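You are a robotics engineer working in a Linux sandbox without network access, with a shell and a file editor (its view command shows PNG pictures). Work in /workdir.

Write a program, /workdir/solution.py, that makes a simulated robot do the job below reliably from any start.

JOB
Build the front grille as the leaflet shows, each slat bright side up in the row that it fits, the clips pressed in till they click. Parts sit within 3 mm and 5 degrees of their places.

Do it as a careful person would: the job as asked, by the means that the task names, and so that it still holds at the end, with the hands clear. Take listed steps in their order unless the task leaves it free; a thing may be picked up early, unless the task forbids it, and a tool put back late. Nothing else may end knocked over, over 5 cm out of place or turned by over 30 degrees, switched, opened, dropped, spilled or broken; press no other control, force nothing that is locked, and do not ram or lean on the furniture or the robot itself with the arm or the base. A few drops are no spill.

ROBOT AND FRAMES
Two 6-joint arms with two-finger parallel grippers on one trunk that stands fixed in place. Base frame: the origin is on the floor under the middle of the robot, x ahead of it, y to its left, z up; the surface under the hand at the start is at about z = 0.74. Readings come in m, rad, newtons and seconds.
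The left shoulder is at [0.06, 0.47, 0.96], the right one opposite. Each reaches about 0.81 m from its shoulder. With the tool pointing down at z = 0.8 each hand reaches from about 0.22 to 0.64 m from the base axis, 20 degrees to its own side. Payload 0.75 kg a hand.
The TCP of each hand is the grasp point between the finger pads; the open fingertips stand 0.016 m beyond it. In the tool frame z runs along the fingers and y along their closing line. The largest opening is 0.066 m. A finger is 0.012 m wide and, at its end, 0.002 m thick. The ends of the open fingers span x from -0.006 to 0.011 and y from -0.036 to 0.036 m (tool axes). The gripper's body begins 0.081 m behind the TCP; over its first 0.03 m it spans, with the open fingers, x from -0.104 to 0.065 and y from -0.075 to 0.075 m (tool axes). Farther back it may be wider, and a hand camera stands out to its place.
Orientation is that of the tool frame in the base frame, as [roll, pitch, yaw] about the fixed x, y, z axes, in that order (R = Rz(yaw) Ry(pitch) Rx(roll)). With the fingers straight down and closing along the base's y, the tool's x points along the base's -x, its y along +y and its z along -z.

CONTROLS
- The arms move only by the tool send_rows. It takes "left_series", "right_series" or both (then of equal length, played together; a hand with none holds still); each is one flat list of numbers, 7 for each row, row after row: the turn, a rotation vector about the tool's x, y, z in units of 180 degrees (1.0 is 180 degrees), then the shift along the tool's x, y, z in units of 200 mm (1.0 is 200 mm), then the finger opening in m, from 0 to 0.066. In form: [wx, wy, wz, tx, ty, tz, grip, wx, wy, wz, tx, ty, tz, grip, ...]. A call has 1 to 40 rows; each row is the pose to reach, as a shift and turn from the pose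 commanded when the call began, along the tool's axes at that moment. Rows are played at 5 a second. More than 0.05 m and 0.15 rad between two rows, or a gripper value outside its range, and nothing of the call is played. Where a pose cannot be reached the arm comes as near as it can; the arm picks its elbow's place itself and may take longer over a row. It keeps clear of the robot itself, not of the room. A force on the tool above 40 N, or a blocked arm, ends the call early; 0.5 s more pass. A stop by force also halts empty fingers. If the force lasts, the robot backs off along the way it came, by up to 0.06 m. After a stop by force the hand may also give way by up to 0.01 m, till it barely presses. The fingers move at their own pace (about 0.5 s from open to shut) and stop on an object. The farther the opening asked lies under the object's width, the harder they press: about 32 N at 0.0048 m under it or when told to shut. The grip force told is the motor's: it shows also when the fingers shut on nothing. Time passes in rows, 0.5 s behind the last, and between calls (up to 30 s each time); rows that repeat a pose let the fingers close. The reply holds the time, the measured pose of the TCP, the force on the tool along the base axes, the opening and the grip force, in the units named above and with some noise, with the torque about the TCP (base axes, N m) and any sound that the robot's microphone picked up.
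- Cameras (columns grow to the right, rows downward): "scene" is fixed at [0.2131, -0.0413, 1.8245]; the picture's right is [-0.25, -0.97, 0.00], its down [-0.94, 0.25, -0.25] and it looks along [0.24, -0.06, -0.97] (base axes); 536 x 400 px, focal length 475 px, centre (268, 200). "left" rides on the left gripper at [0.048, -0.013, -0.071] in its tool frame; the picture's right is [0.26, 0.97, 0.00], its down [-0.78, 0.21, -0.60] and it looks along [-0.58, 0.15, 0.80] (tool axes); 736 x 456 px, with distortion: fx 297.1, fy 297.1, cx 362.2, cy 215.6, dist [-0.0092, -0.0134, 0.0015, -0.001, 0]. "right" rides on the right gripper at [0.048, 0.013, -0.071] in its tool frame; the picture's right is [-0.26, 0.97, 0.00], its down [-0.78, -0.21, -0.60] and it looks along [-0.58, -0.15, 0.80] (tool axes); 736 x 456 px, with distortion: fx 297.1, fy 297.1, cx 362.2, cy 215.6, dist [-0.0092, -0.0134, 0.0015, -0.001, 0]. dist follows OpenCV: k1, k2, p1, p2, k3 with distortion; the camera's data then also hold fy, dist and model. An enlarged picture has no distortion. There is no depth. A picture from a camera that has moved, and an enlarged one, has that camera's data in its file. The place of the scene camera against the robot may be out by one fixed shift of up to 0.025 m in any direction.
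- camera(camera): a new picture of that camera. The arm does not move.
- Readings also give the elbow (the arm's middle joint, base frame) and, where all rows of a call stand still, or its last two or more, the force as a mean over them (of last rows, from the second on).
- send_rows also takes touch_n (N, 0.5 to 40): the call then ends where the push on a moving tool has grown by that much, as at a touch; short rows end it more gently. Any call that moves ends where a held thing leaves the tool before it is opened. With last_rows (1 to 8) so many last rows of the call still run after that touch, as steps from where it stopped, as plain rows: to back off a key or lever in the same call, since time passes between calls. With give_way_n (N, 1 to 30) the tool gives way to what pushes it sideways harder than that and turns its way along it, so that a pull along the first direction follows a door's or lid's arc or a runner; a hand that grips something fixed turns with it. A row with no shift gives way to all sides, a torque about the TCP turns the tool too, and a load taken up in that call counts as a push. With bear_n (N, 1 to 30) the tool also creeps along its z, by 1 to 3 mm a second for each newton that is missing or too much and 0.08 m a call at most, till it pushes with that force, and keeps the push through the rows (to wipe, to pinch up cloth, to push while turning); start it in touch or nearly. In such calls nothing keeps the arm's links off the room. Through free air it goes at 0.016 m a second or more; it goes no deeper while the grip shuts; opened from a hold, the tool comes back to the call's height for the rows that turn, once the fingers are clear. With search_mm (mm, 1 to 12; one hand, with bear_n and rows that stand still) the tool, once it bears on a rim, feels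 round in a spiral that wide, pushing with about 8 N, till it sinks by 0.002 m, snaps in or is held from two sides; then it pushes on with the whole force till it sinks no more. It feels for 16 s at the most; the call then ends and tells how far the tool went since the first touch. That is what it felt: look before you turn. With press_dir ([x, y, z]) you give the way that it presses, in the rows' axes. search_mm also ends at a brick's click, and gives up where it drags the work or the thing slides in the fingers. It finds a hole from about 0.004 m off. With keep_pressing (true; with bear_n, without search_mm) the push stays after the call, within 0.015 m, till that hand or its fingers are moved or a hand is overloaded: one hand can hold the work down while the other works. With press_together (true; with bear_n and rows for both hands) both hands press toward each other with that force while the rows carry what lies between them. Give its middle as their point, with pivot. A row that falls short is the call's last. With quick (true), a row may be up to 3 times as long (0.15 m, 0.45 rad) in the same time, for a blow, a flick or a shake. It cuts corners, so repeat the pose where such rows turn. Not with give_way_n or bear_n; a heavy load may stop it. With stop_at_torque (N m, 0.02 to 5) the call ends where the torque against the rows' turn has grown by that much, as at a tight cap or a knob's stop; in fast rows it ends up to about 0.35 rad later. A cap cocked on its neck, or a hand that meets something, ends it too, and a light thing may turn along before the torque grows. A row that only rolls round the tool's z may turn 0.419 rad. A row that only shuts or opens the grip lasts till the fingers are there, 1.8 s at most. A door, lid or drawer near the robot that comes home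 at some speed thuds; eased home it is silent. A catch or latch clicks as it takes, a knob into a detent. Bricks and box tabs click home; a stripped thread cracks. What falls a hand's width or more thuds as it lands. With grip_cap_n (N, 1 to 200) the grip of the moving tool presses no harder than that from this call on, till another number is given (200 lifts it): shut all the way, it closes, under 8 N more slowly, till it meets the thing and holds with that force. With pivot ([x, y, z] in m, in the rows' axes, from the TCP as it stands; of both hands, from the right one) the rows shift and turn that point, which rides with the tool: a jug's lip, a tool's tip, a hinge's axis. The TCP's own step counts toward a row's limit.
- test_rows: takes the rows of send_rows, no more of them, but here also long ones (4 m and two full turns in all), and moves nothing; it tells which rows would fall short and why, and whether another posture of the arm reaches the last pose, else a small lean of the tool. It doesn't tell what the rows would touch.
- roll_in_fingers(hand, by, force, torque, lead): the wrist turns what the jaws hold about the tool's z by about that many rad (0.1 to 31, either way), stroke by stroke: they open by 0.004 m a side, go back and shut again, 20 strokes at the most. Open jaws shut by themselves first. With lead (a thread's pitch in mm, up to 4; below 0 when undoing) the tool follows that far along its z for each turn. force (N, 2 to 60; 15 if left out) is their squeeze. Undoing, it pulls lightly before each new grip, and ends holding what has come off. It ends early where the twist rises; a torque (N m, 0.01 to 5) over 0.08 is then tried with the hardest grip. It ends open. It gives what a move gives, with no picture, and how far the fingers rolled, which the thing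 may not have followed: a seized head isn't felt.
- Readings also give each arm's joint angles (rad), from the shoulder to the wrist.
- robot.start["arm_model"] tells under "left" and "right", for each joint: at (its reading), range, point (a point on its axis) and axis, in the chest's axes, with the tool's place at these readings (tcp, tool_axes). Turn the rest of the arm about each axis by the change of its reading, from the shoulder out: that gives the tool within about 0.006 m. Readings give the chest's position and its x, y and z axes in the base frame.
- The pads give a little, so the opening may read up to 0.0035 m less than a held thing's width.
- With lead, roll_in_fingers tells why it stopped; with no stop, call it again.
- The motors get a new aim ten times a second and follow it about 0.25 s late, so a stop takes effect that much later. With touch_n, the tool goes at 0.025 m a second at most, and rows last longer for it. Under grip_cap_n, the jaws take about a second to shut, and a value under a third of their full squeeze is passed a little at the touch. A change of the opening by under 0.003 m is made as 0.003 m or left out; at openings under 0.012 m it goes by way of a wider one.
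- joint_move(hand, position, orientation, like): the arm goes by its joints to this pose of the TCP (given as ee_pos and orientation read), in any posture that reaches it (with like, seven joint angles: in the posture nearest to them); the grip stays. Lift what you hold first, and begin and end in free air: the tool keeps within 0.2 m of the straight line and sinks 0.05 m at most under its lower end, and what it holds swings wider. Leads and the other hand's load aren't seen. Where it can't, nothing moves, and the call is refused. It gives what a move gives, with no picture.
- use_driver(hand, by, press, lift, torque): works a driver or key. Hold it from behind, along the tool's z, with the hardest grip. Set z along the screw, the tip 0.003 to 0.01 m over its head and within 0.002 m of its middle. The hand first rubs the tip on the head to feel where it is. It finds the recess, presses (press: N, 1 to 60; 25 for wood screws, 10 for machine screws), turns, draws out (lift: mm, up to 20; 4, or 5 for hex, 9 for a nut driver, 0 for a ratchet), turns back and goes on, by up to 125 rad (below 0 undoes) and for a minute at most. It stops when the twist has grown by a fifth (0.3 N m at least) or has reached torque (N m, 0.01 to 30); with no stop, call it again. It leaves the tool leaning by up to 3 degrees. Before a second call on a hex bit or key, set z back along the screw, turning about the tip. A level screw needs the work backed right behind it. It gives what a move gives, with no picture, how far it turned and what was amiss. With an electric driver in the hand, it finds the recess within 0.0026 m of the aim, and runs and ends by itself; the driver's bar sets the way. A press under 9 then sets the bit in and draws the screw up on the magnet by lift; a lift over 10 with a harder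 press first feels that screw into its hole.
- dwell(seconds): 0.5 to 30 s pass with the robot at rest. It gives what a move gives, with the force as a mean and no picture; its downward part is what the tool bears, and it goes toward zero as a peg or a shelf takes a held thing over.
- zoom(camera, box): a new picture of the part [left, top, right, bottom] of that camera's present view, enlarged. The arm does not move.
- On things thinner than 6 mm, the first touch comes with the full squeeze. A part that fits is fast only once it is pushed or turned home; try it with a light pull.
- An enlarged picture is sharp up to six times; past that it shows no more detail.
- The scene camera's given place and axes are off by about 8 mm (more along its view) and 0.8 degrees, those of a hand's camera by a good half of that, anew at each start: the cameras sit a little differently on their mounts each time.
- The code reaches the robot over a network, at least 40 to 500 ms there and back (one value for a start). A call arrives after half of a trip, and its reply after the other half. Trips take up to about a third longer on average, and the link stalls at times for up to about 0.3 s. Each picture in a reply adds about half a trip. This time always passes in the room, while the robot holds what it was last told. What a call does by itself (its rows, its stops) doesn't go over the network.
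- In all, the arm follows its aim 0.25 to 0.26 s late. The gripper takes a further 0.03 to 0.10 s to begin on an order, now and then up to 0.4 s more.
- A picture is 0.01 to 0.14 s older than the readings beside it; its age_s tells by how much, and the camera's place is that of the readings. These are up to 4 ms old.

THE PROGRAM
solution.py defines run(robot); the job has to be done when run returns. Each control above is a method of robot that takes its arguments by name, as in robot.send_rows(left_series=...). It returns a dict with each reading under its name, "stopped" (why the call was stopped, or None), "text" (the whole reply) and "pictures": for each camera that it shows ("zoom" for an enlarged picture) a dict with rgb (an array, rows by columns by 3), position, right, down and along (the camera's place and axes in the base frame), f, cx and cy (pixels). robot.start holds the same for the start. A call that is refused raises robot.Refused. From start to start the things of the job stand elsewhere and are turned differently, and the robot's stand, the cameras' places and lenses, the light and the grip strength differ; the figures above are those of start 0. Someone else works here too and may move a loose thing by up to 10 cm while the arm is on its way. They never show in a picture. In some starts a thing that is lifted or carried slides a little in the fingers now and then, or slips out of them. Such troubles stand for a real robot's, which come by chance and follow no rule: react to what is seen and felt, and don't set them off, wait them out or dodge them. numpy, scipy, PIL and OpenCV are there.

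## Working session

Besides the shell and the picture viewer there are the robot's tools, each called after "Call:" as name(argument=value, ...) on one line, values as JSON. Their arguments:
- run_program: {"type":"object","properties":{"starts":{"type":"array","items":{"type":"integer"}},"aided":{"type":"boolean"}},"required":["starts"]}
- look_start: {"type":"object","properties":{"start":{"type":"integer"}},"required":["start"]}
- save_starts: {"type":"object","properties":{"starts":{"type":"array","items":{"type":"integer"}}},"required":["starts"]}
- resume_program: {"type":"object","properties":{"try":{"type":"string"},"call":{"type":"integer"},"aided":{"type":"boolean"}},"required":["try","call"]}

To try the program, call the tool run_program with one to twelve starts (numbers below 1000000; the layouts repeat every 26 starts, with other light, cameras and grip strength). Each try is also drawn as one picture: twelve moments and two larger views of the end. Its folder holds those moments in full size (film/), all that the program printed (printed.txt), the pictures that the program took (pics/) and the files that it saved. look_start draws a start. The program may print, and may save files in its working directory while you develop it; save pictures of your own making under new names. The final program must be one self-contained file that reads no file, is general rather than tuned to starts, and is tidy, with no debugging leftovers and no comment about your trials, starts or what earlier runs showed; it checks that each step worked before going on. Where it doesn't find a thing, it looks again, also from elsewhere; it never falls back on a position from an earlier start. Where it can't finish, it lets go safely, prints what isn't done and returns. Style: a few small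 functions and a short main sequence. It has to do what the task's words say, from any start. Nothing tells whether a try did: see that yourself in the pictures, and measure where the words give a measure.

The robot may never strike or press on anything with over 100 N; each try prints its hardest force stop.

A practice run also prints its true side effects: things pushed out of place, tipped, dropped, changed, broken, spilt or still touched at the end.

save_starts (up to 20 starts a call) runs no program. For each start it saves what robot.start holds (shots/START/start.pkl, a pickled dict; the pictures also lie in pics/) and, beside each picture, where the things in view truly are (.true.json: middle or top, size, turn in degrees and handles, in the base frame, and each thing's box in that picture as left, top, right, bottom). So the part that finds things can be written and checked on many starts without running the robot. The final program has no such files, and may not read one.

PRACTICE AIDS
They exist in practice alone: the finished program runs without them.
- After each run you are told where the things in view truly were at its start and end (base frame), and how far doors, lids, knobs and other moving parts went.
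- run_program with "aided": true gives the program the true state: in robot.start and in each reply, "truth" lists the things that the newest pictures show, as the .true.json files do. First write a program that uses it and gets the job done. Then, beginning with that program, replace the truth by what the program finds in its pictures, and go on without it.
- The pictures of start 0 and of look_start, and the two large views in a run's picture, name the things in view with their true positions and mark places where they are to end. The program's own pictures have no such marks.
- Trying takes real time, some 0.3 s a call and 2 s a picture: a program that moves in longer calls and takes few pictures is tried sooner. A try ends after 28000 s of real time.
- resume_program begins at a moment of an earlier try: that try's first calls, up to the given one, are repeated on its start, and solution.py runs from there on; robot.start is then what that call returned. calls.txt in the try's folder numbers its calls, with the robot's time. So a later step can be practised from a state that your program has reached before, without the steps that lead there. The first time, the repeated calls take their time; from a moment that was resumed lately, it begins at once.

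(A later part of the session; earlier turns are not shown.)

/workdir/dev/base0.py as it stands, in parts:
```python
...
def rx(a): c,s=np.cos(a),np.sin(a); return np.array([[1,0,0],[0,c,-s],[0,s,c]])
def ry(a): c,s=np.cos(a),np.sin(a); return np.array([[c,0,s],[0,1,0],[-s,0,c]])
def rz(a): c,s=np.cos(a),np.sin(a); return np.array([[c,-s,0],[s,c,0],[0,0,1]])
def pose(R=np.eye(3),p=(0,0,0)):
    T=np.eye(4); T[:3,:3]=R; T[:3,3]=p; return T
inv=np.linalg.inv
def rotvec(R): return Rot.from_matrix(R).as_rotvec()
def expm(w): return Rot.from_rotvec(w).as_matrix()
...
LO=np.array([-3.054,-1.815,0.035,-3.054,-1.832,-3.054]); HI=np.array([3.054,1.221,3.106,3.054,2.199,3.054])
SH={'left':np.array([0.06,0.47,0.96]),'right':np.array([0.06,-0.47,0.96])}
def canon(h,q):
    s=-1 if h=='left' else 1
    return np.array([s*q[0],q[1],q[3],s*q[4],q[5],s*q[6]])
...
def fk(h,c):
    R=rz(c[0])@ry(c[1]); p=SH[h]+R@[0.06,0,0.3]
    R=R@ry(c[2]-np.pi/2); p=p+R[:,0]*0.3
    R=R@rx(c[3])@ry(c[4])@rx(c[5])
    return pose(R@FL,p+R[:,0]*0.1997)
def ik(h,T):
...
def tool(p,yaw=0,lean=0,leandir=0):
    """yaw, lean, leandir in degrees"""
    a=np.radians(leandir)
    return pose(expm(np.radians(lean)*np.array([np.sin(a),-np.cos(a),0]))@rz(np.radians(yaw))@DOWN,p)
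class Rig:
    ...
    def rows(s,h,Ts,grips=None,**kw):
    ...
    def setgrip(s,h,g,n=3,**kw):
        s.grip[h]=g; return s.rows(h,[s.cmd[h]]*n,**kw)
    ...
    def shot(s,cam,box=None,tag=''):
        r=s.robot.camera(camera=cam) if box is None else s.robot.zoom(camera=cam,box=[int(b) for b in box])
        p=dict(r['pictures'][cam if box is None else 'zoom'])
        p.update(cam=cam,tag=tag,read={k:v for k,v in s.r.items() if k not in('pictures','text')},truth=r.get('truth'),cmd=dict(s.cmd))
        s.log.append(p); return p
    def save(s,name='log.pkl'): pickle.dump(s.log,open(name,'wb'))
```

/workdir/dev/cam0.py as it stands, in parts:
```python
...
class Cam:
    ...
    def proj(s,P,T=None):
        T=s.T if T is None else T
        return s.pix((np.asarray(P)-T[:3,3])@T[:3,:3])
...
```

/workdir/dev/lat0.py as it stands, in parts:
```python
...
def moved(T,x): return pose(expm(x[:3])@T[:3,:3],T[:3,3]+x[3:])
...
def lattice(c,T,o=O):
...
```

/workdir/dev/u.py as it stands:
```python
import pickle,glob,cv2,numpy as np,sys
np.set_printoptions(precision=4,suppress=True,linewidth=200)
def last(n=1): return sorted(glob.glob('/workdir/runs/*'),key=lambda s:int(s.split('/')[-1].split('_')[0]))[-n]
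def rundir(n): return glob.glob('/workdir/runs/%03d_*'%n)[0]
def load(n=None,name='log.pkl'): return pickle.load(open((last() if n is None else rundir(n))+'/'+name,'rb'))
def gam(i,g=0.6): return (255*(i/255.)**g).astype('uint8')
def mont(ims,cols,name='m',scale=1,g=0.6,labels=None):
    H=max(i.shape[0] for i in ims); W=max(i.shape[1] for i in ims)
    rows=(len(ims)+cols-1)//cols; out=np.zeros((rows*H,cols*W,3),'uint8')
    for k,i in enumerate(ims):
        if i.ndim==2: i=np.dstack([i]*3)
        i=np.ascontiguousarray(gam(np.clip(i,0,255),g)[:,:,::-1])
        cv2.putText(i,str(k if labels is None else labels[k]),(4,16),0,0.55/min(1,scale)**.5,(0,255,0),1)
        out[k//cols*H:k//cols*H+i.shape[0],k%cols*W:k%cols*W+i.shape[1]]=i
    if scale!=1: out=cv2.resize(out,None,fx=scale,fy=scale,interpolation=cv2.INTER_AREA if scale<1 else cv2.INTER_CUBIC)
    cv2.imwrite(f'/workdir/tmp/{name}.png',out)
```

View /workdir/tmp/a.png

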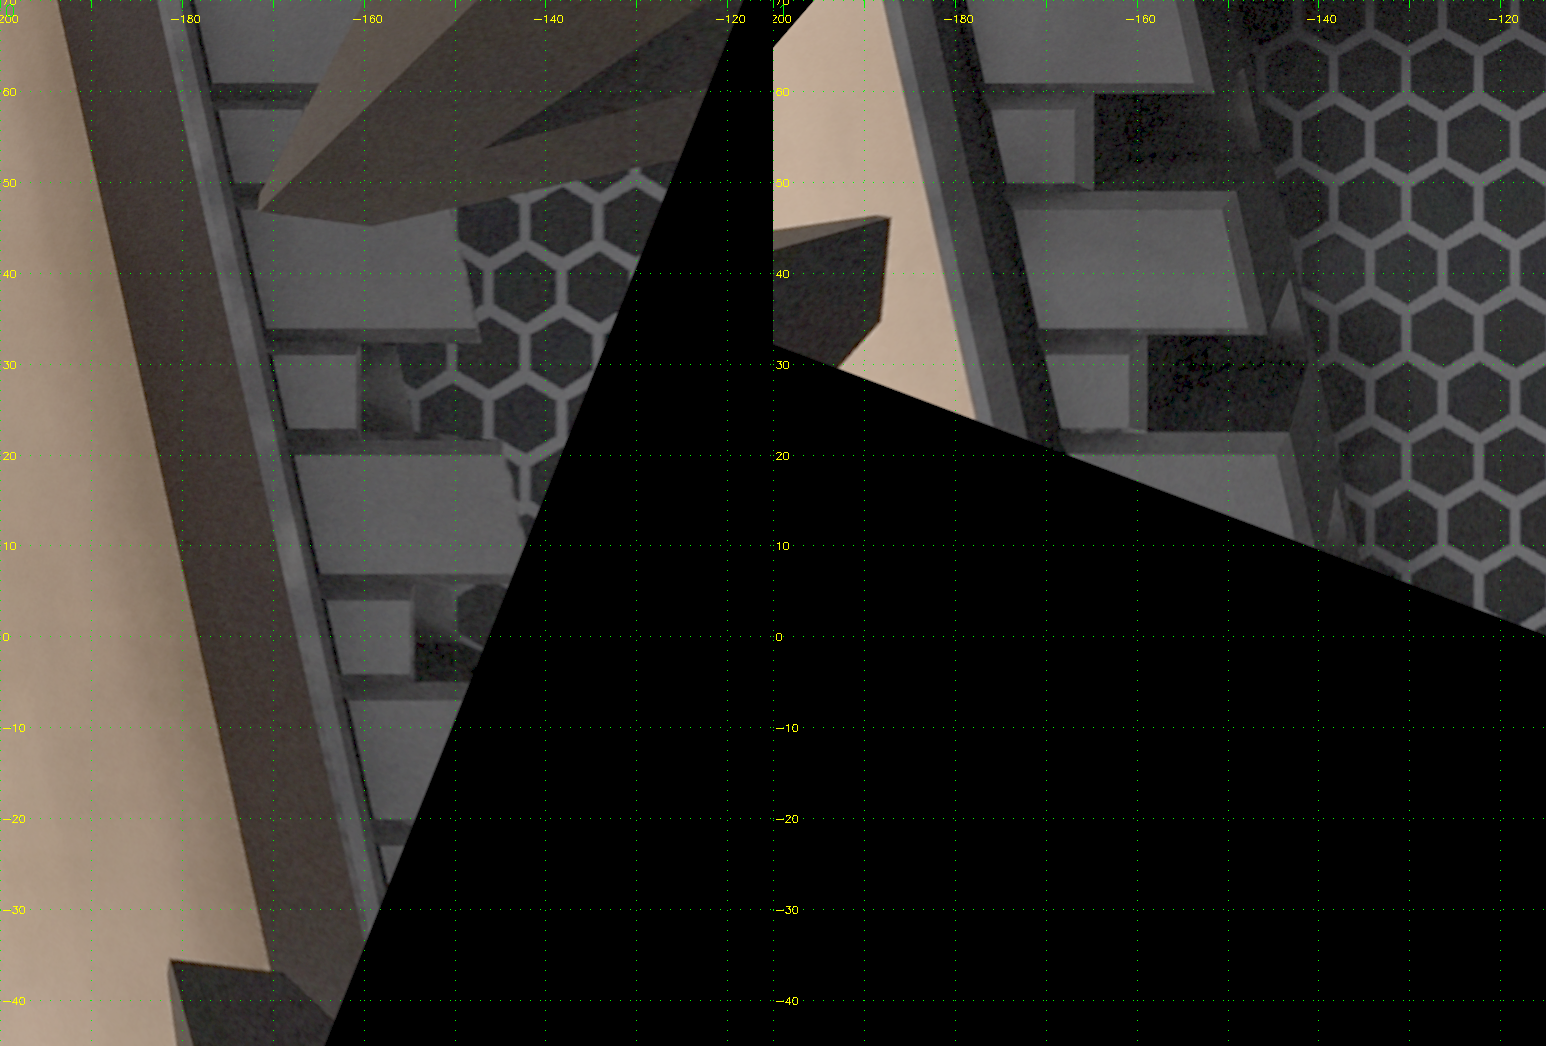

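```bash
cd /workdir/dev; cat >> base0.py <<'EOF'
def ik1(h,T):
    s=[c for c in ik(h,T) if c[4]>0.25]
    return s[0] if s else None
def jpath(h,a,b,step=0.035,turn=0.12):
    n=1
    while True:
        Ts=[fk(h,a+(b-a)*t) for t in np.arange(n+1)/n]
        if all(np.linalg.norm(P[:3,3]-Q[:3,3])<step and np.linalg.norm(rotvec(P[:3,:3].T@Q[:3,:3]))<turn for P,Q in zip(Ts,Ts[1:])): return Ts[1:]
        n+=1+n//8
def goto(g,h,T,hold=2):
    return g.rows(h,jpath(h,ik1(h,g.cmd[h]),ik1(h,T))+[T]*hold)
def thing(r,name): return [t for t in r['truth'] if t['name']==name]
EOF
cat base0.py - > ../solution.py <<'EOF'
def run(robot):
    g=Rig(robot); rng=np.random.default_rng(1)
    fr=thing(robot.start,'grille frame')[0]; F=pose(rz(np.radians(fr['yaw'])),fr['centre'])
    park={'left':tool([0.2,0.72,1.1],60),'right':tool([0.2,-0.72,1.1],-60)}
    for h in SH: goto(g,h,park[h])
    g.shot('scene',tag='scene')
    for h,s in (('left',1),('right',-1)):
        goto(g,h,tool([0.45,s*0.68,0.87],s*30))
        for w in (0.066,0.04,0.02,0.008,0.066):
            g.setgrip(h,w,5); g.shot(h,tag='f'); g.shot(h,[184,90,552,318],tag='fz')
        goto(g,h,tool([0.4,s*0.5,1.0],0))
        n=0
        while n<24:
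            T=tool([0,0,0],rng.uniform(-180,180),rng.uniform(0,50),rng.uniform(-180,180))
            T[:3,3]=(F@[rng.uniform(-0.1,0.1),rng.uniform(-0.03,0.03),0,1])[:3]-T[:3,2]*rng.uniform(0.1,0.25)
            c=ik1(h,T)
            if c is None or T[2,3]<0.85 or c[2]<0.45 or (T[:3,3]-0.15*T[:3,2])[0]>0.55 or (T[:3,3]-0.15*T[:3,2])[0]<0.22 or (c<LO+0.1).any() or (c>HI-0.1).any(): continue
            P=jpath(h,ik1(h,g.cmd[h]),c)
            if min(p[2,3] for p in P)<0.84 or max(p[0,3] for p in P)>0.58: continue
            goto(g,h,T); g.shot(h,tag='r'); n+=1
        goto(g,h,tool([0.4,s*0.3,1.0],0))
        goto(g,h,park[h])
    for p in g.log: p['frame']=fr
    g.save()
EOF
```

```text
(no output)
```

Call:
run_program(starts=[0,9,10,15], aided=true)

```text
start 0: the program ran to its end; ended at 323 s after 137 calls; force stops 0; side effects: none; picture: runs/008_start0/film.png
truly, at the start (base frame, m): grille frame middle [0.389, -0.15, 0.755], turned 94.0 degrees; shortest grille slat middle [0.495, 0.14, 0.76], turned 6.0 degrees; short grille slat middle [0.482, 0.259, 0.76], turned 6.0 degrees; medium grille slat middle [0.5, 0.1, 0.76], turned 6.0 degrees; long grille slat middle [0.491, 0.18, 0.76], turned 6.0 degrees; longest grille slat middle [0.486, 0.22, 0.76], turned 6.0 degrees; grille surround middle [0.455, -0.505, 0.747], turned -176.0 degrees; push clip middle [0.567, 0.02, 0.747], turned -119.0 degrees; push clip middle [0.57, -0.123, 0.766], turned -90.0 degrees; push clip middle [0.57, -0.195, 0.752], turned 171.0 degrees; push clip middle [0.646, -0.171, 0.747], turned -7.0 degrees; slat rest middle [0.491, 0.18, 0.746], turned 6.0 degrees; clip stand middle [0.57, -0.15, 0.757], turned -90.0 degrees
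truly, at the end (base frame, m): grille frame middle [0.389, -0.15, 0.755], turned 94.0 degrees; shortest grille slat middle [0.495, 0.14, 0.76], turned 6.0 degrees; short grille slat middle [0.482, 0.259, 0.76], turned 6.0 degrees; medium grille slat middle [0.5, 0.1, 0.76], turned 6.0 degrees; long grille slat middle [0.491, 0.18, 0.76], turned 6.0 degrees; longest grille slat middle [0.486, 0.22, 0.76], turned 6.0 degrees; grille surround middle [0.455, -0.505, 0.747], turned -176.0 degrees; push clip middle [0.567, 0.02, 0.747], turned -119.0 degrees; push clip middle [0.57, -0.123, 0.766], turned -90.0 degrees; push clip middle [0.57, -0.195, 0.752], turned 171.0 degrees; push clip middle [0.646, -0.171, 0.747], turned -7.0 degrees

start 9: the program ran to its end; ended at 372 s after 142 calls; force stops 0; side effects: none; picture: runs/008_start9/film.png
truly, at the start (base frame, m): grille frame middle [0.367, 0.008, 0.755], turned -91.0 degrees; shortest grille slat middle [0.456, 0.327, 0.76], turned 9.0 degrees; short grille slat middle [0.436, 0.465, 0.756], turned -178.0 degrees; medium grille slat middle [0.463, 0.288, 0.76], turned 9.0 degrees; long grille slat middle [0.449, 0.367, 0.76], turned 9.0 degrees; longest grille slat middle [0.443, 0.406, 0.76], turned 9.0 degrees; grille surround middle [0.463, -0.355, 0.747], turned 175.0 degrees; push clip middle [0.541, 0.1, 0.747], turned -32.0 degrees; push clip middle [0.552, -0.015, 0.766], turned -96.0 degrees; push clip middle [0.546, -0.069, 0.766], turned -96.0 degrees; push clip middle [0.541, -0.124, 0.766], turned -96.0 degrees; slat rest middle [0.449, 0.367, 0.746], turned 9.0 degrees; clip stand middle [0.549, -0.042, 0.757], turned -96.0 degrees
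truly, at the end (base frame, m): grille frame middle [0.367, 0.008, 0.755], turned -91.0 degrees; shortest grille slat middle [0.456, 0.327, 0.76], turned 9.0 degrees; short grille slat middle [0.436, 0.465, 0.756], turned -178.0 degrees; medium grille slat middle [0.463, 0.288, 0.76], turned 9.0 degrees; long grille slat middle [0.449, 0.367, 0.76], turned 9.0 degrees; longest grille slat middle [0.443, 0.406, 0.76], turned 9.0 degrees; grille surround middle [0.463, -0.355, 0.747], turned 175.0 degrees; push clip middle [0.541, 0.1, 0.747], turned -32.0 degrees; push clip middle [0.552, -0.015, 0.766], turned -96.0 degrees; push clip middle [0.546, -0.069, 0.766], turned -96.0 degrees; push clip middle [0.541, -0.124, 0.766], turned -96.0 degrees

start 10: the program ran to its end; ended at 325 s after 141 calls; force stops 0; side effects: none; picture: runs/008_start10/film.png
truly, at the start (base frame, m): grille frame middle [0.385, 0.045, 0.755], turned -81.0 degrees; shortest grille slat middle [0.477, 0.347, 0.76], turned -6.0 degrees; short grille slat middle [0.43, 0.524, 0.748], turned 2.0 degrees; medium grille slat middle [0.473, 0.308, 0.76], turned -6.0 degrees; long grille slat middle [0.481, 0.387, 0.76], turned -6.0 degrees; longest grille slat middle [0.485, 0.427, 0.76], turned -6.0 degrees; grille surround middle [0.476, -0.414, 0.747], turned 11.0 degrees; push clip middle [0.599, 0.155, 0.747], turned 83.0 degrees; push clip middle [0.603, 0.054, 0.752], turned -178.0 degrees; push clip middle [0.613, -0.018, 0.766], turned -86.0 degrees; push clip middle [0.617, -0.073, 0.766], turned -86.0 degrees; slat rest middle [0.481, 0.387, 0.746], turned -6.0 degrees; clip stand middle [0.611, 0.009, 0.757], turned -86.0 degrees
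truly, at the end (base frame, m): grille frame middle [0.385, 0.045, 0.755], turned -81.0 degrees; shortest grille slat middle [0.477, 0.347, 0.76], turned -6.0 degrees; short grille slat middle [0.43, 0.524, 0.748], turned 2.0 degrees; medium grille slat middle [0.473, 0.308, 0.76], turned -6.0 degrees; long grille slat middle [0.481, 0.387, 0.76], turned -6.0 degrees; longest grille slat middle [0.485, 0.427, 0.76], turned -6.0 degrees; grille surround middle [0.476, -0.414, 0.747], turned 11.0 degrees; push clip middle [0.599, 0.155, 0.747], turned 83.0 degrees; push clip middle [0.603, 0.054, 0.752], turned -178.0 degrees; push clip middle [0.613, -0.018, 0.766], turned -86.0 degrees; push clip middle [0.617, -0.073, 0.766], turned -86.0 degrees

start 15: the program ran to its end; ended at 328 s after 140 calls; force stops 0; side effects: none; picture: runs/008_start15/film.png
truly, at the start (base frame, m): grille frame middle [0.398, 0.036, 0.755], turned -96.0 degrees; shortest grille slat middle [0.504, 0.347, 0.76], turned -8.0 degrees; short grille slat middle [0.554, 0.499, 0.755], turned 7.0 degrees; medium grille slat middle [0.499, 0.308, 0.76], turned -8.0 degrees; long grille slat middle [0.51, 0.387, 0.76], turned -8.0 degrees; longest grille slat middle [0.515, 0.426, 0.76], turned -8.0 degrees; grille surround middle [0.492, -0.412, 0.747], turned -47.0 degrees; push clip middle [0.587, 0.217, 0.747], turned 15.0 degrees; push clip middle [0.589, 0.096, 0.766], turned -95.0 degrees; push clip middle [0.584, 0.041, 0.766], turned -95.0 degrees; push clip middle [0.558, -0.035, 0.749], turned 9.0 degrees; slat rest middle [0.51, 0.387, 0.746], turned -8.0 degrees; clip stand middle [0.587, 0.069, 0.757], turned -95.0 degrees
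truly, at the end (base frame, m): grille frame middle [0.398, 0.036, 0.755], turned -96.0 degrees; shortest grille slat middle [0.504, 0.347, 0.76], turned -8.0 degrees; short grille slat middle [0.554, 0.499, 0.755], turned 7.0 degrees; medium grille slat middle [0.499, 0.308, 0.76], turned -8.0 degrees; long grille slat middle [0.51, 0.387, 0.76], turned -8.0 degrees; longest grille slat middle [0.515, 0.426, 0.76], turned -8.0 degrees; grille surround middle [0.492, -0.412, 0.747], turned -47.0 degrees; push clip middle [0.587, 0.217, 0.747], turned 15.0 degrees; push clip middle [0.589, 0.096, 0.766], turned -95.0 degrees; push clip middle [0.584, 0.041, 0.766], turned -95.0 degrees; push clip middle [0.558, -0.035, 0.749], turned 9.0 degrees
```

```bash
cd /workdir/dev; du -sh ../runs; df -h /workdir | tail -1; python3 -c "
from u import *
L=load(9)
mont([p['rgb'] for p in L if p['tag']=='r'][:12]+[p['rgb'] for p in L if p['tag']=='f'][:4],4,'a',0.55)
"
```

```text
516M	../runs
/dev/vda        252G  2.0G   80G   3% /Traceback (most recent call last):
  File "<string>", line 3, in <module>
    L=load(9)
  File "/workdir/dev/u.py", line 5, in load
    def load(n=None,name='log.pkl'): return pickle.load(open((last() if n is None else rundir(n))+'/'+name,'rb'))
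                                                                                       ~~~~~~^^^
  File "/workdir/dev/u.py", line 4, in rundir
    def rundir(n): return glob.glob('/workdir/runs/%03d_*'%n)[0]
                          ~~~~~~~~~~~~~~~~~~~~~~~~~~~~~~~~~~~^^^
IndexError: list index out of range
```

View /workdir/tmp/a.png

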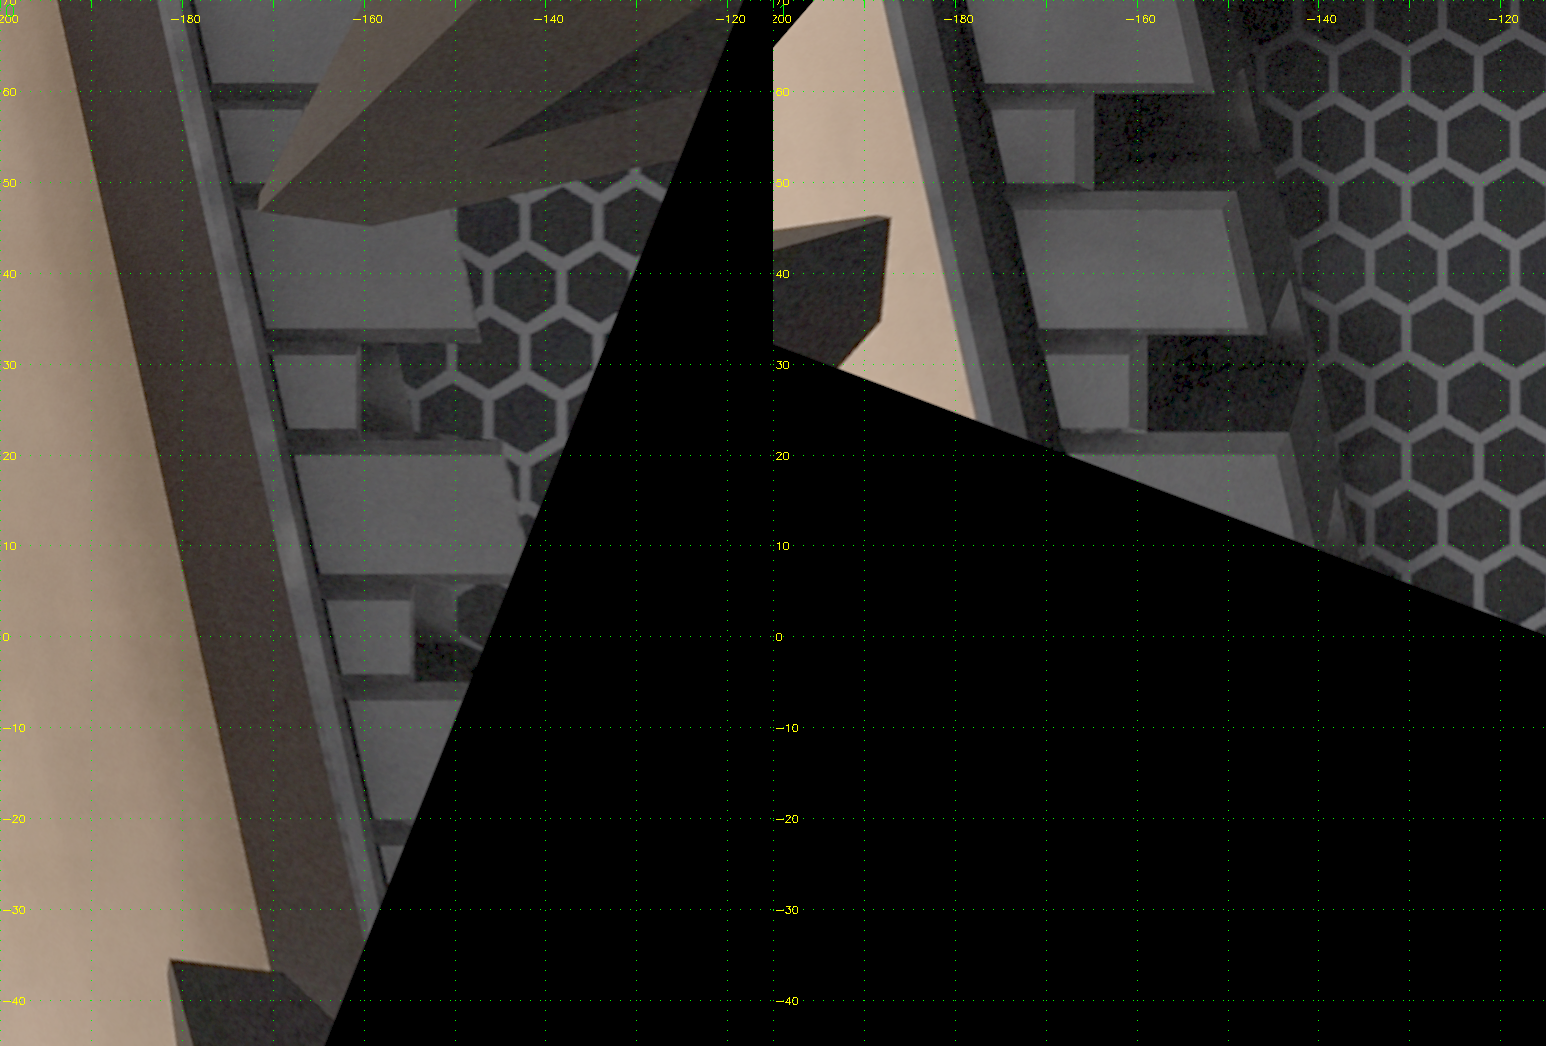

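```bash
cd /workdir/dev; cat >> u.py <<'EOF'
def rd(n,s): return '/workdir/runs/%03d_start%d'%(n,s)
def ld(n,s,name='log.pkl'): return pickle.load(open(rd(n,s)+'/'+name,'rb'))
EOF
python3 -c "
from u import *
L=ld(8,9)
mont([p['rgb'] for p in L if p['tag']=='r'][:8]+[p['rgb'] for p in L if p['tag']=='f'][:4]+[p['rgb'] for p in L if p['tag']=='f'][5:9],4,'a',0.5)
"
```

```text
(no output)
```

View /workdir/tmp/a.png

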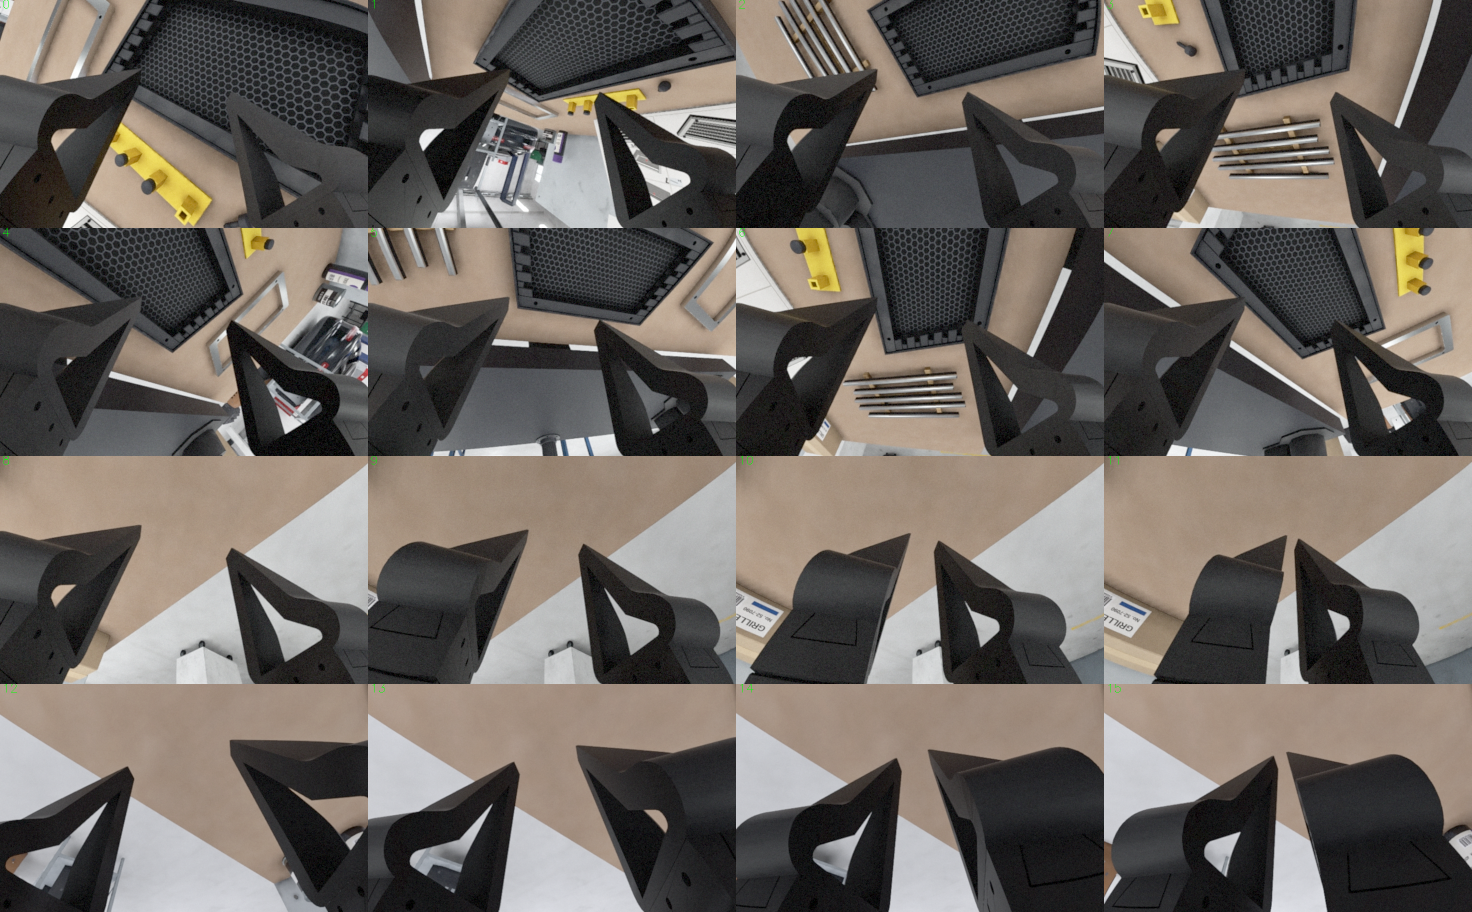

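```bash
cd /workdir/dev; cat > loc0.py <<'EOF'
from lat0 import *
OUT=np.array([[191.5,99.5],[-191.5,99.5],[-148,-99.5],[148,-99.5]])/1000
def samp(c,img,P,T):
    uv=c.proj(P,T).astype('float32'); sh=uv.shape[:-1]; uv=uv.reshape(-1,sh[-1],2)
    v=cv2.remap(img,uv[...,0],uv[...,1],cv2.INTER_LINEAR,borderValue=float('nan')).reshape(sh)
    v[((P-T[:3,3])@T[:3,2])<0.02]=np.nan
    return v
def shiftscore(c,T,n=4):
    P=[];N=[]
    for a,b in zip(OUT,np.roll(OUT,-1,0)):
        d=(b-a)/np.linalg.norm(b-a); nn=np.array([d[1],-d[0]])
        z=0 if (T[:2,3]-a)@nn>0 else 0.029
        t=np.arange(0.002,np.linalg.norm(b-a),0.004)[:,None]
        P.append(np.c_[a+t*d,0*t+z]); N.append(np.tile(np.r_[nn,0],(len(t),1)))
    P=np.vstack(P);N=np.vstack(N)
    S=np.array([[(i+j%2/2)*A,j*B,0] for i in range(-n,n+1) for j in range(-n,n+1)])
    lg=np.log(cv2.GaussianBlur(c.rgb[...,0].astype('float32'),(0,0),0.7)+8)
    d=samp(c,lg,P+N*0.002-S[:,None],T)-samp(c,lg,P-N*0.002-S[:,None],T)
    sc=np.nansum(np.clip(d-0.3,0,0.7),1); o=np.argsort(-sc)
    return S[o[0]],sc[o[0]],sc[o[1]]
def localize(c,T0):
    T,M,uv,e=lattice(c,T0)
    s,a,b=shiftscore(c,T); T=T.copy(); T[:3,3]+=s
    return T,len(M),np.median(abs(e)),a,b
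if __name__=='__main__':
  from u import *
  out={}
  for s in (0,9,10,15):
    for p in ld(8,s):
        if p['tag']!='r': continue
        F=pose(rz(np.radians(p['frame']['yaw'])),p['frame']['centre'][:2]+[0.74])
        c=Cam(p); T0=inv(F)@c.T
        try: T,n,e,a,b=localize(c,T0)
        except Exception as x: print('fail',x); continue
        W=F@T
        if s==9 or n<60 or e>0.1 or a-b<5: print(s,p['cam'],n,'%.2f %.0f %.0f'%(e,a,b),((W-c.T)[:3,3]*1000).round(1),np.degrees(rotvec(W[:3,:3]@c.T[:3,:3].T)).round(2))
        if n>=60 and e<0.1 and a-b>5: out.setdefault((s,p['cam']),[]).append(dict(W=W,C=c.T,read=p['read'],cmd=p['cmd'],F=F))
  pickle.dump(out,open('cal.pkl','wb'))
EOF
python3 loc0.py
```

```text
0 left 358 0.03 93 90 [-2.9  3.4  2. ] [-2.04  1.71  0.51]
0 left 394 0.02 87 83 [-2.1 -6.1  0.3] [-2.54  2.24 -0.33]
0 left 364 0.03 94 92 [-0.2 -6.4  2.5] [-2.86  1.14  0.69]
0 left 324 0.02 87 83 [-0.9 -5.7  1.6] [-2.6   1.65  0.12]
0 left 311 0.02 77 75 [-1.8  3.7  1.6] [-2.64  1.72 -0.16]
0 left 256 0.03 86 85 [1.4 9.9 0.8] [-1.09 -0.83  3.68]
0 right 382 0.02 61 56 [ 6.2 -4.5 -8.6] [ 1.69 -0.89 -1.88]
0 right 414 0.02 86 84 [-2.9 14.4 -7.3] [-0.1   1.44 -2.51]
9 left 383 0.03 53 44 [-0.5 -0.2  3.8] [ 1.81 -0.77 -0.78]
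9 left 329 0.04 58 58 [-7.2  6.4  0.2] [ 1.26 -0.73 -1.59]
9 left 300 0.03 91 71 [ 2.8 -3.6  7.5] [ 1.47 -2.   -0.41]
9 left 134 0.04 64 42 [ 2.  -6.8  4. ] [ 1.75 -1.29 -0.88]
9 left 251 0.04 70 57 [-0.9  6.9  3.2] [ 1.47 -1.42 -1.05]
9 left 363 0.03 85 62 [6.1 3.9 5.1] [ 1.84 -1.05 -0.76]
9 left 260 0.04 78 60 [ 2.  -6.2  3.2] [ 1.57 -1.55 -0.55]
9 left 344 0.04 94 79 [1.8 6.  5.5] [ 1.8  -1.26 -0.74]
9 left 283 0.03 76 51 [ 4.9 -5.4  1. ] [ 1.86 -1.21 -0.57]
9 left 299 0.03 63 45 [4.7 3.6 3.9] [ 1.72 -1.45 -0.7 ]
9 left 185 0.04 69 51 [-1.1  7.5  2.7] [ 1.69 -1.23 -0.44]
9 left 372 0.03 92 72 [ 4.1 -2.9  2.5] [ 1.73 -1.39 -0.69]
9 left 368 0.04 91 72 [-1.3  3.6  6.8] [ 1.64 -1.63 -0.33]
9 left 320 0.04 70 54 [ 2.  -6.   6.7] [ 1.34 -2.02 -0.59]
9 left 333 0.04 92 58 [4.5 4.7 4.7] [ 1.79 -1.28 -0.19]
9 left 270 0.04 70 61 [3.5 6.9 4. ] [ 1.9  -1.19 -0.45]
9 left 178 0.04 61 41 [-4.4  5.7  2.6] [ 1.36 -1.72 -0.72]
9 left 198 0.08 67 51 [-1.4  8.1  2.8] [ 1.47 -1.68 -0.74]
9 left 152 0.04 45 33 [ 4.2 -3.4  4.3] [ 1.7  -0.25 -0.89]
9 left 360 0.04 102 92 [-1.8 -6.9  1.5] [ 1.49 -1.8  -0.19]
9 left 300 0.04 88 73 [4.1 5.2 6.5] [ 1.78 -1.14 -0.85]
9 left 264 0.03 94 70 [-5.1  0.6  4.2] [ 1.57 -1.31 -0.94]
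9 left 293 0.04 75 58 [-3.4  4.2  4.7] [ 1.57 -1.62 -0.48]
9 left 187 0.04 63 52 [-3.8 -0.3 -1. ] [ 1.47 -0.88 -1.41]
9 right 341 0.03 77 62 [-3.5  1.8  0.8] [ 2.52  1.38 -0.41]
9 right 239 0.03 75 59 [-3.2 -7.9 -1. ] [ 1.69  2.86 -0.21]
9 right 263 0.03 50 34 [ 2.6 -2.1  3.5] [ 1.1   2.97 -1.08]
9 right 290 0.03 83 60 [3.1 2.2 4.7] [ 1.81  1.78 -0.85]
9 right 319 0.03 67 39 [-4.1 -6.4  3.6] [ 3.03  1.61 -0.75]
9 right 363 0.03 88 67 [0.8 2.9 0.5] [ 1.18  2.51 -0.57]
9 right 366 0.03 87 66 [ 1.2 -9.   1.7] [ 1.65  2.79 -0.35]
9 right 369 0.03 87 65 [-1.2  2.4 -1.5] [ 1.21  2.3  -1.2 ]
9 right 180 0.04 70 63 [3.3 1.5 7.1] [ 2.45  0.48 -1.78]
9 right 214 0.03 64 40 [  2.7 -11.1   3.3] [ 2.59  0.55 -2.27]
9 right 252 0.03 54 36 [-5.1 -5.7  0.9] [ 2.57  2.28 -0.19]
9 right 335 0.03 101 82 [ 5.9 -7.3  5.1] [ 2.26  2.   -0.89]
9 right 294 0.03 88 70 [-3.1 -9.  -1.4] [ 1.92  2.39 -0.75]
9 right 326 0.03 76 45 [ 5.4 -1.2  4.8] [ 1.78  2.28 -0.81]
9 right 223 0.04 77 63 [1.8 2.5 5. ] [ 2.38  1.03 -1.58]
9 right 184 0.03 68 51 [-3.   1.8  2.5] [ 2.01  1.51 -1.2 ]
9 right 130 0.03 60 39 [ 0.2 -8.5  3.8] [ 2.5   1.88 -1.37]
9 right 375 0.03 87 59 [ 5.  -2.9  5.2] [ 1.53  2.52 -0.8 ]
9 right 304 0.04 90 71 [ 8.5 -6.5  2.8] [ 2.64  0.03 -1.99]
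9 right 151 0.03 76 43 [ 6.1 -4.6  5.2] [ 2.07  1.59 -1.57]
9 right 213 0.03 75 53 [  3.1 -11.1   1.4] [ 2.15  0.51 -2.34]
9 right 125 0.03 67 38 [ 4.5 -3.9  4.5] [ 1.98  2.36 -1.07]
9 right 343 0.03 94 72 [ 5.  -8.8  4.9] [ 2.62  1.86 -0.76]
9 right 379 0.03 88 49 [ 7.7 -6.6  4.5] [ 2.93  1.08 -0.66]
10 left 414 0.02 43 41 [-6.2  4.5  1.4] [-1.97 -2.49 -3.46]
15 left 337 0.03 43 40 [ 27.3 -12.   -1.5] [ 2.51  0.01 -6.94]
15 left 317 0.02 72 71 [ 6.7 -4.6  7.9] [ 5.69 -2.04 -0.82]
15 left 228 0.03 55 53 [  0.2 -32.1   3.2] [ 5.89 -1.3  -2.83]
15 left 350 0.03 62 62 [ 5.9 -7.2  4.5] [ 5.72 -0.8  -1.76]
15 left 119 0.03 33 30 [-3.3 -7.3 -0.2] [ 4.83  1.93 -5.05]
15 right 179 0.03 56 56 [ -0.7 -84.2   9. ] [ 5.06  4.11 -2.36]
```

```bash
cd /workdir/dev; cat > kin0.py <<'EOF'
from loc0 import *
D=pickle.load(open('cal.pkl','rb'))
def mount0(h):
    s=-1 if h=='left' else 1
    R=np.array([[-0.2546*s,0.967,0],[-0.776,-0.205*s,-0.596],[-0.577,-0.1525*s,0.8023]]).T
    U,_,V=np.linalg.svd(R); return pose(U@V,[0.048,0.013*s,-0.0715])
def grav(h,c):
    R1=ry(c[1]); e=R1@[0.06,0,0.3]; R2=R1@ry(c[2]-np.pi/2); w=e+R2[:,0]*0.3
    R3=R2@rx(c[3]); R4=R3@ry(c[4]); t=R4[:,0]
    g=np.array([0,0,-1.]); m=t*0.1
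    return np.array([0,0.8*e[0]/2+0.8*(e[0]+w[0])/2+0.9*(w+m)[0],0.8*(w-e)[0]/2+0.9*(w+m-e)[0],0.9*np.cross(m,g)@R2[:,0],0.9*np.cross(m,g)@R3[:,1],0])*9.81
def qread(h,d,mode):
    q=canon(h,d['read'][h+'_joint angles'])
    if mode==0: return q
    T=pose(Rot.from_euler('xyz',d['read'][h+'_orientation']).as_matrix(),d['read'][h+'_ee_pos']) if mode==1 else d['C']@inv(d['M'])
    return ik1(h,T)
def model(h,d,x,mode):
    q=qread(h,d,mode); qc=ik1(h,d['cmd'][h])
    qq=q+x[:6]+x[18:24]*grav(h,q)+x[24:30]*np.tanh((qc-q)/0.002)
    return pose(expm(x[12:15]),x[15:18])@pose(p=[0,0,0])@fk(h,qq)@moved(mount0(h),x[6:12])
if __name__=='__main__':
  for (s,h),L in D.items():
    Ms=[inv(pose(Rot.from_euler('xyz',d['read'][h+'_orientation']).as_matrix(),d['read'][h+'_ee_pos']))@d['C'] for d in L]
    M=np.mean(Ms,0); U,_,V=np.linalg.svd(M[:3,:3]); M[:3,:3]=U@V
    for d in L: d['M']=M
    print(s,h,len(L),'given mount',M[:3,3]*1000,np.std([m[:3,3] for m in Ms],0)*1000)
    for name,sig,mode in (('off',[.1]*6+[.05]*3+[.02]*3+[1e-6,1e-6,.01,.001,.001,1e-6]+[1e-7]*12,2),('sag',[.1]*6+[.05]*3+[.02]*3+[1e-6,1e-6,.01,.001,.001,1e-6]+[.05]*6+[1e-7]*6,2),('play',[.1]*6+[.05]*3+[.02]*3+[1e-6,1e-6,.01,.001,.001,1e-6]+[.05]*6+[.01]*6,2),('base',[.1]*6+[.05]*3+[.02]*3+[.02,.02,.01,.01,.01,.01]+[.05]*6+[.01]*6,2)):
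        sig=np.array(sig)
        def res(x):
            o=[]
            for d in L:
                W=model(h,d,x*sig,mode); o+=[*rotvec(W[:3,:3]@d['W'][:3,:3].T)/0.001,*(W-d['W'])[:3,3]/0.0003]
            return np.r_[o,x]
        r=least_squares(res,np.zeros(30),loss='soft_l1',f_scale=2); e=r.fun[:-30].reshape(-1,6); x=r.x*sig
        print('  ',name,'rms deg',(e[:,:3].std(0)*0.0573).round(3),'mm',(e[:,3:].std(0)*.3).round(2))
        if name in('play',): print('      off',np.degrees(x[:6]).round(2),'mount',np.degrees(x[6:9]).round(2),(x[9:12]*1000).round(1),'sag',(x[19:23]*1000).round(2),'play',(x[24:]*1000).round(1))
EOF
python3 kin0.py
```

```text
0 left 18 given mount [ 47.7745 -12.421  -71.4496] [0.8835 0.969  0.3312]
   off rms deg [0.034 0.027 0.041] mm [0.43 3.5  0.23]
   sag rms deg [0.042 0.036 0.037] mm [0.36 3.48 0.18]
   play rms deg [0.043 0.034 0.037] mm [0.34 3.44 0.18]
      off [-0.09  0.07 -0.53 -3.2  -2.27  1.54] mount [0.41 0.01 0.32] [ 2.3  3.1 -2.5] sag [-0.43  3.26 -1.35  1.05] play [ 0.1 -0.2 -0.4  0.4 -0.5 -0.3]
   base rms deg [0.036 0.035 0.034] mm [0.26 3.44 0.17]
0 right 22 given mount [ 48.2346  12.5624 -70.9578] [0.8672 0.8646 0.2728]
   off rms deg [0.055 0.049 0.022] mm [0.28 2.77 0.34]
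   sag rms deg [0.048 0.046 0.024] mm [0.3  2.78 0.32]
   play rms deg [0.047 0.049 0.024] mm [0.28 2.79 0.29]
      off [-0.39 -0.51  0.56  0.17  0.16  2.58] mount [-0.02 -0.    0.59] [-2.5  1.6  9.5] sag [-0.02  0.93  0.58 -1.64] play [-0.1  0.3 -0.1  0.3 -0.3 -0.2]
   base rms deg [0.044 0.043 0.021] mm [0.27 2.73 0.22]
9 left 23 given mount [ 47.8446 -12.6116 -71.3523] [0.778  0.4536 0.3487]
   off rms deg [0.112 0.066 0.094] mm [0.72 1.85 1.  ]
   sag rms deg [0.097 0.066 0.093] mm [0.67 1.82 0.95]
   play rms deg [0.096 0.066 0.088] mm [0.65 1.82 0.93]
      off [-0.34  0.65 -1.39  1.94  0.15 -0.11] mount [0.09 0.02 0.02] [ 4.4 -4.2 -8.1] sag [-0.22  5.55 -5.1  -0.41] play [-0.  -0.2  0.7 -3.7 -0.5 -0.9]
   base rms deg [0.048 0.057 0.029] mm [0.31 1.92 0.13]
9 right 24 given mount [ 48.0544  12.9306 -70.7677] [0.7098 0.6545 0.2445]
   off rms deg [0.043 0.034 0.041] mm [0.16 0.14 0.23]
   sag rms deg [0.04  0.031 0.041] mm [0.16 0.14 0.23]
   play rms deg [0.039 0.03  0.038] mm [0.15 0.14 0.23]
      off [-0.57 -0.05  0.01  2.97 -0.66 -0.51] mount [ 0.28  0.19 -0.15] [-5.6 -0.  -1. ] sag [-0.02 -0.21 -1.   -0.46] play [-0.1  0.1 -0.1  0.   0.4 -0.2]
   base rms deg [0.039 0.029 0.032] mm [0.15 0.13 0.17]
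10 left 23 given mount [ 47.7335 -12.8986 -71.6292] [0.6454 0.8967 0.3043]
   off rms deg [0.067 0.051 0.051] mm [0.3  2.06 0.51]
   sag rms deg [0.047 0.039 0.053] mm [0.3  2.03 0.5 ]
   play rms deg [0.044 0.046 0.038] mm [0.31 1.96 0.49]
      off [-0.01  0.22 -0.8  -0.04  0.58  3.51] mount [-0.1  -0.05  0.81] [ 4.8  0.8 -0.4] sag [-0.18  1.21  4.58  0.82] play [ 0.3 -0.1  0.   1.   0.6  0.8]
   base rms deg [0.041 0.036 0.014] mm [0.31 1.88 0.18]
10 right 24 given mount [ 47.9817  12.9527 -70.5907] [0.6704 0.8939 0.2078]
   off rms deg [0.081 0.034 0.075] mm [0.37 0.45 0.91]
   sag rms deg [0.036 0.061 0.065] mm [0.34 0.37 0.77]
   play rms deg [0.036 0.058 0.062] mm [0.31 0.34 0.77]
      off [ 1.81 -0.19 -0.83 -2.21 -2.41 -0.28] mount [-0.48 -0.14 -0.08] [-1.   0.4 -7.7] sag [ 0.78  4.13 -3.62 -3.18] play [ 0.4 -1.1 -0.6 -0.3  5.7  0.2]
   base rms deg [0.036 0.035 0.023] mm [0.2  0.18 0.11]
15 left 19 given mount [ 48.3071 -12.9228 -71.4155] [0.6777 0.5348 0.2773]
   off rms deg [0.054 0.105 0.055] mm [0.91 8.87 0.5 ]
   sag rms deg [0.074 0.053 0.053] mm [0.9  8.87 0.48]
   play rms deg [0.073 0.054 0.055] mm [0.92 8.82 0.48]
      off [-0.06  0.45 -0.73  4.77  3.68  0.72] mount [-0.46 -0.08  0.19] [ 4.7 -2.  -6. ] sag [-0.26  3.82  5.01  1.75] play [-0.3 -0.1 -0.2 -0.8 -1.   0.1]
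   base rms deg [0.042 0.044 0.071] mm [0.84 8.72 0.17]
15 right 23 given mount [ 48.1497  12.5623 -71.0401] [0.7268 0.6204 0.2298]
   off rms deg [0.072 0.092 0.149] mm [0.76 0.59 1.31]
   sag rms deg [0.073 0.091 0.135] mm [0.72 0.57 1.19]
   play rms deg [0.076 0.093 0.113] mm [0.54 0.55 1.01]
      off [-2.03 -0.21  2.31  5.89  1.16  0.82] mount [ 0.01 -0.63  0.25] [ 1.4 -2.3  0.7] sag [ -0.34 -12.43   2.7    5.08] play [-0.4  0.6 -1.4 -0.4  0.5 -1.5]
   base rms deg [0.03  0.054 0.034] mm [0.23 0.15 0.19]
```

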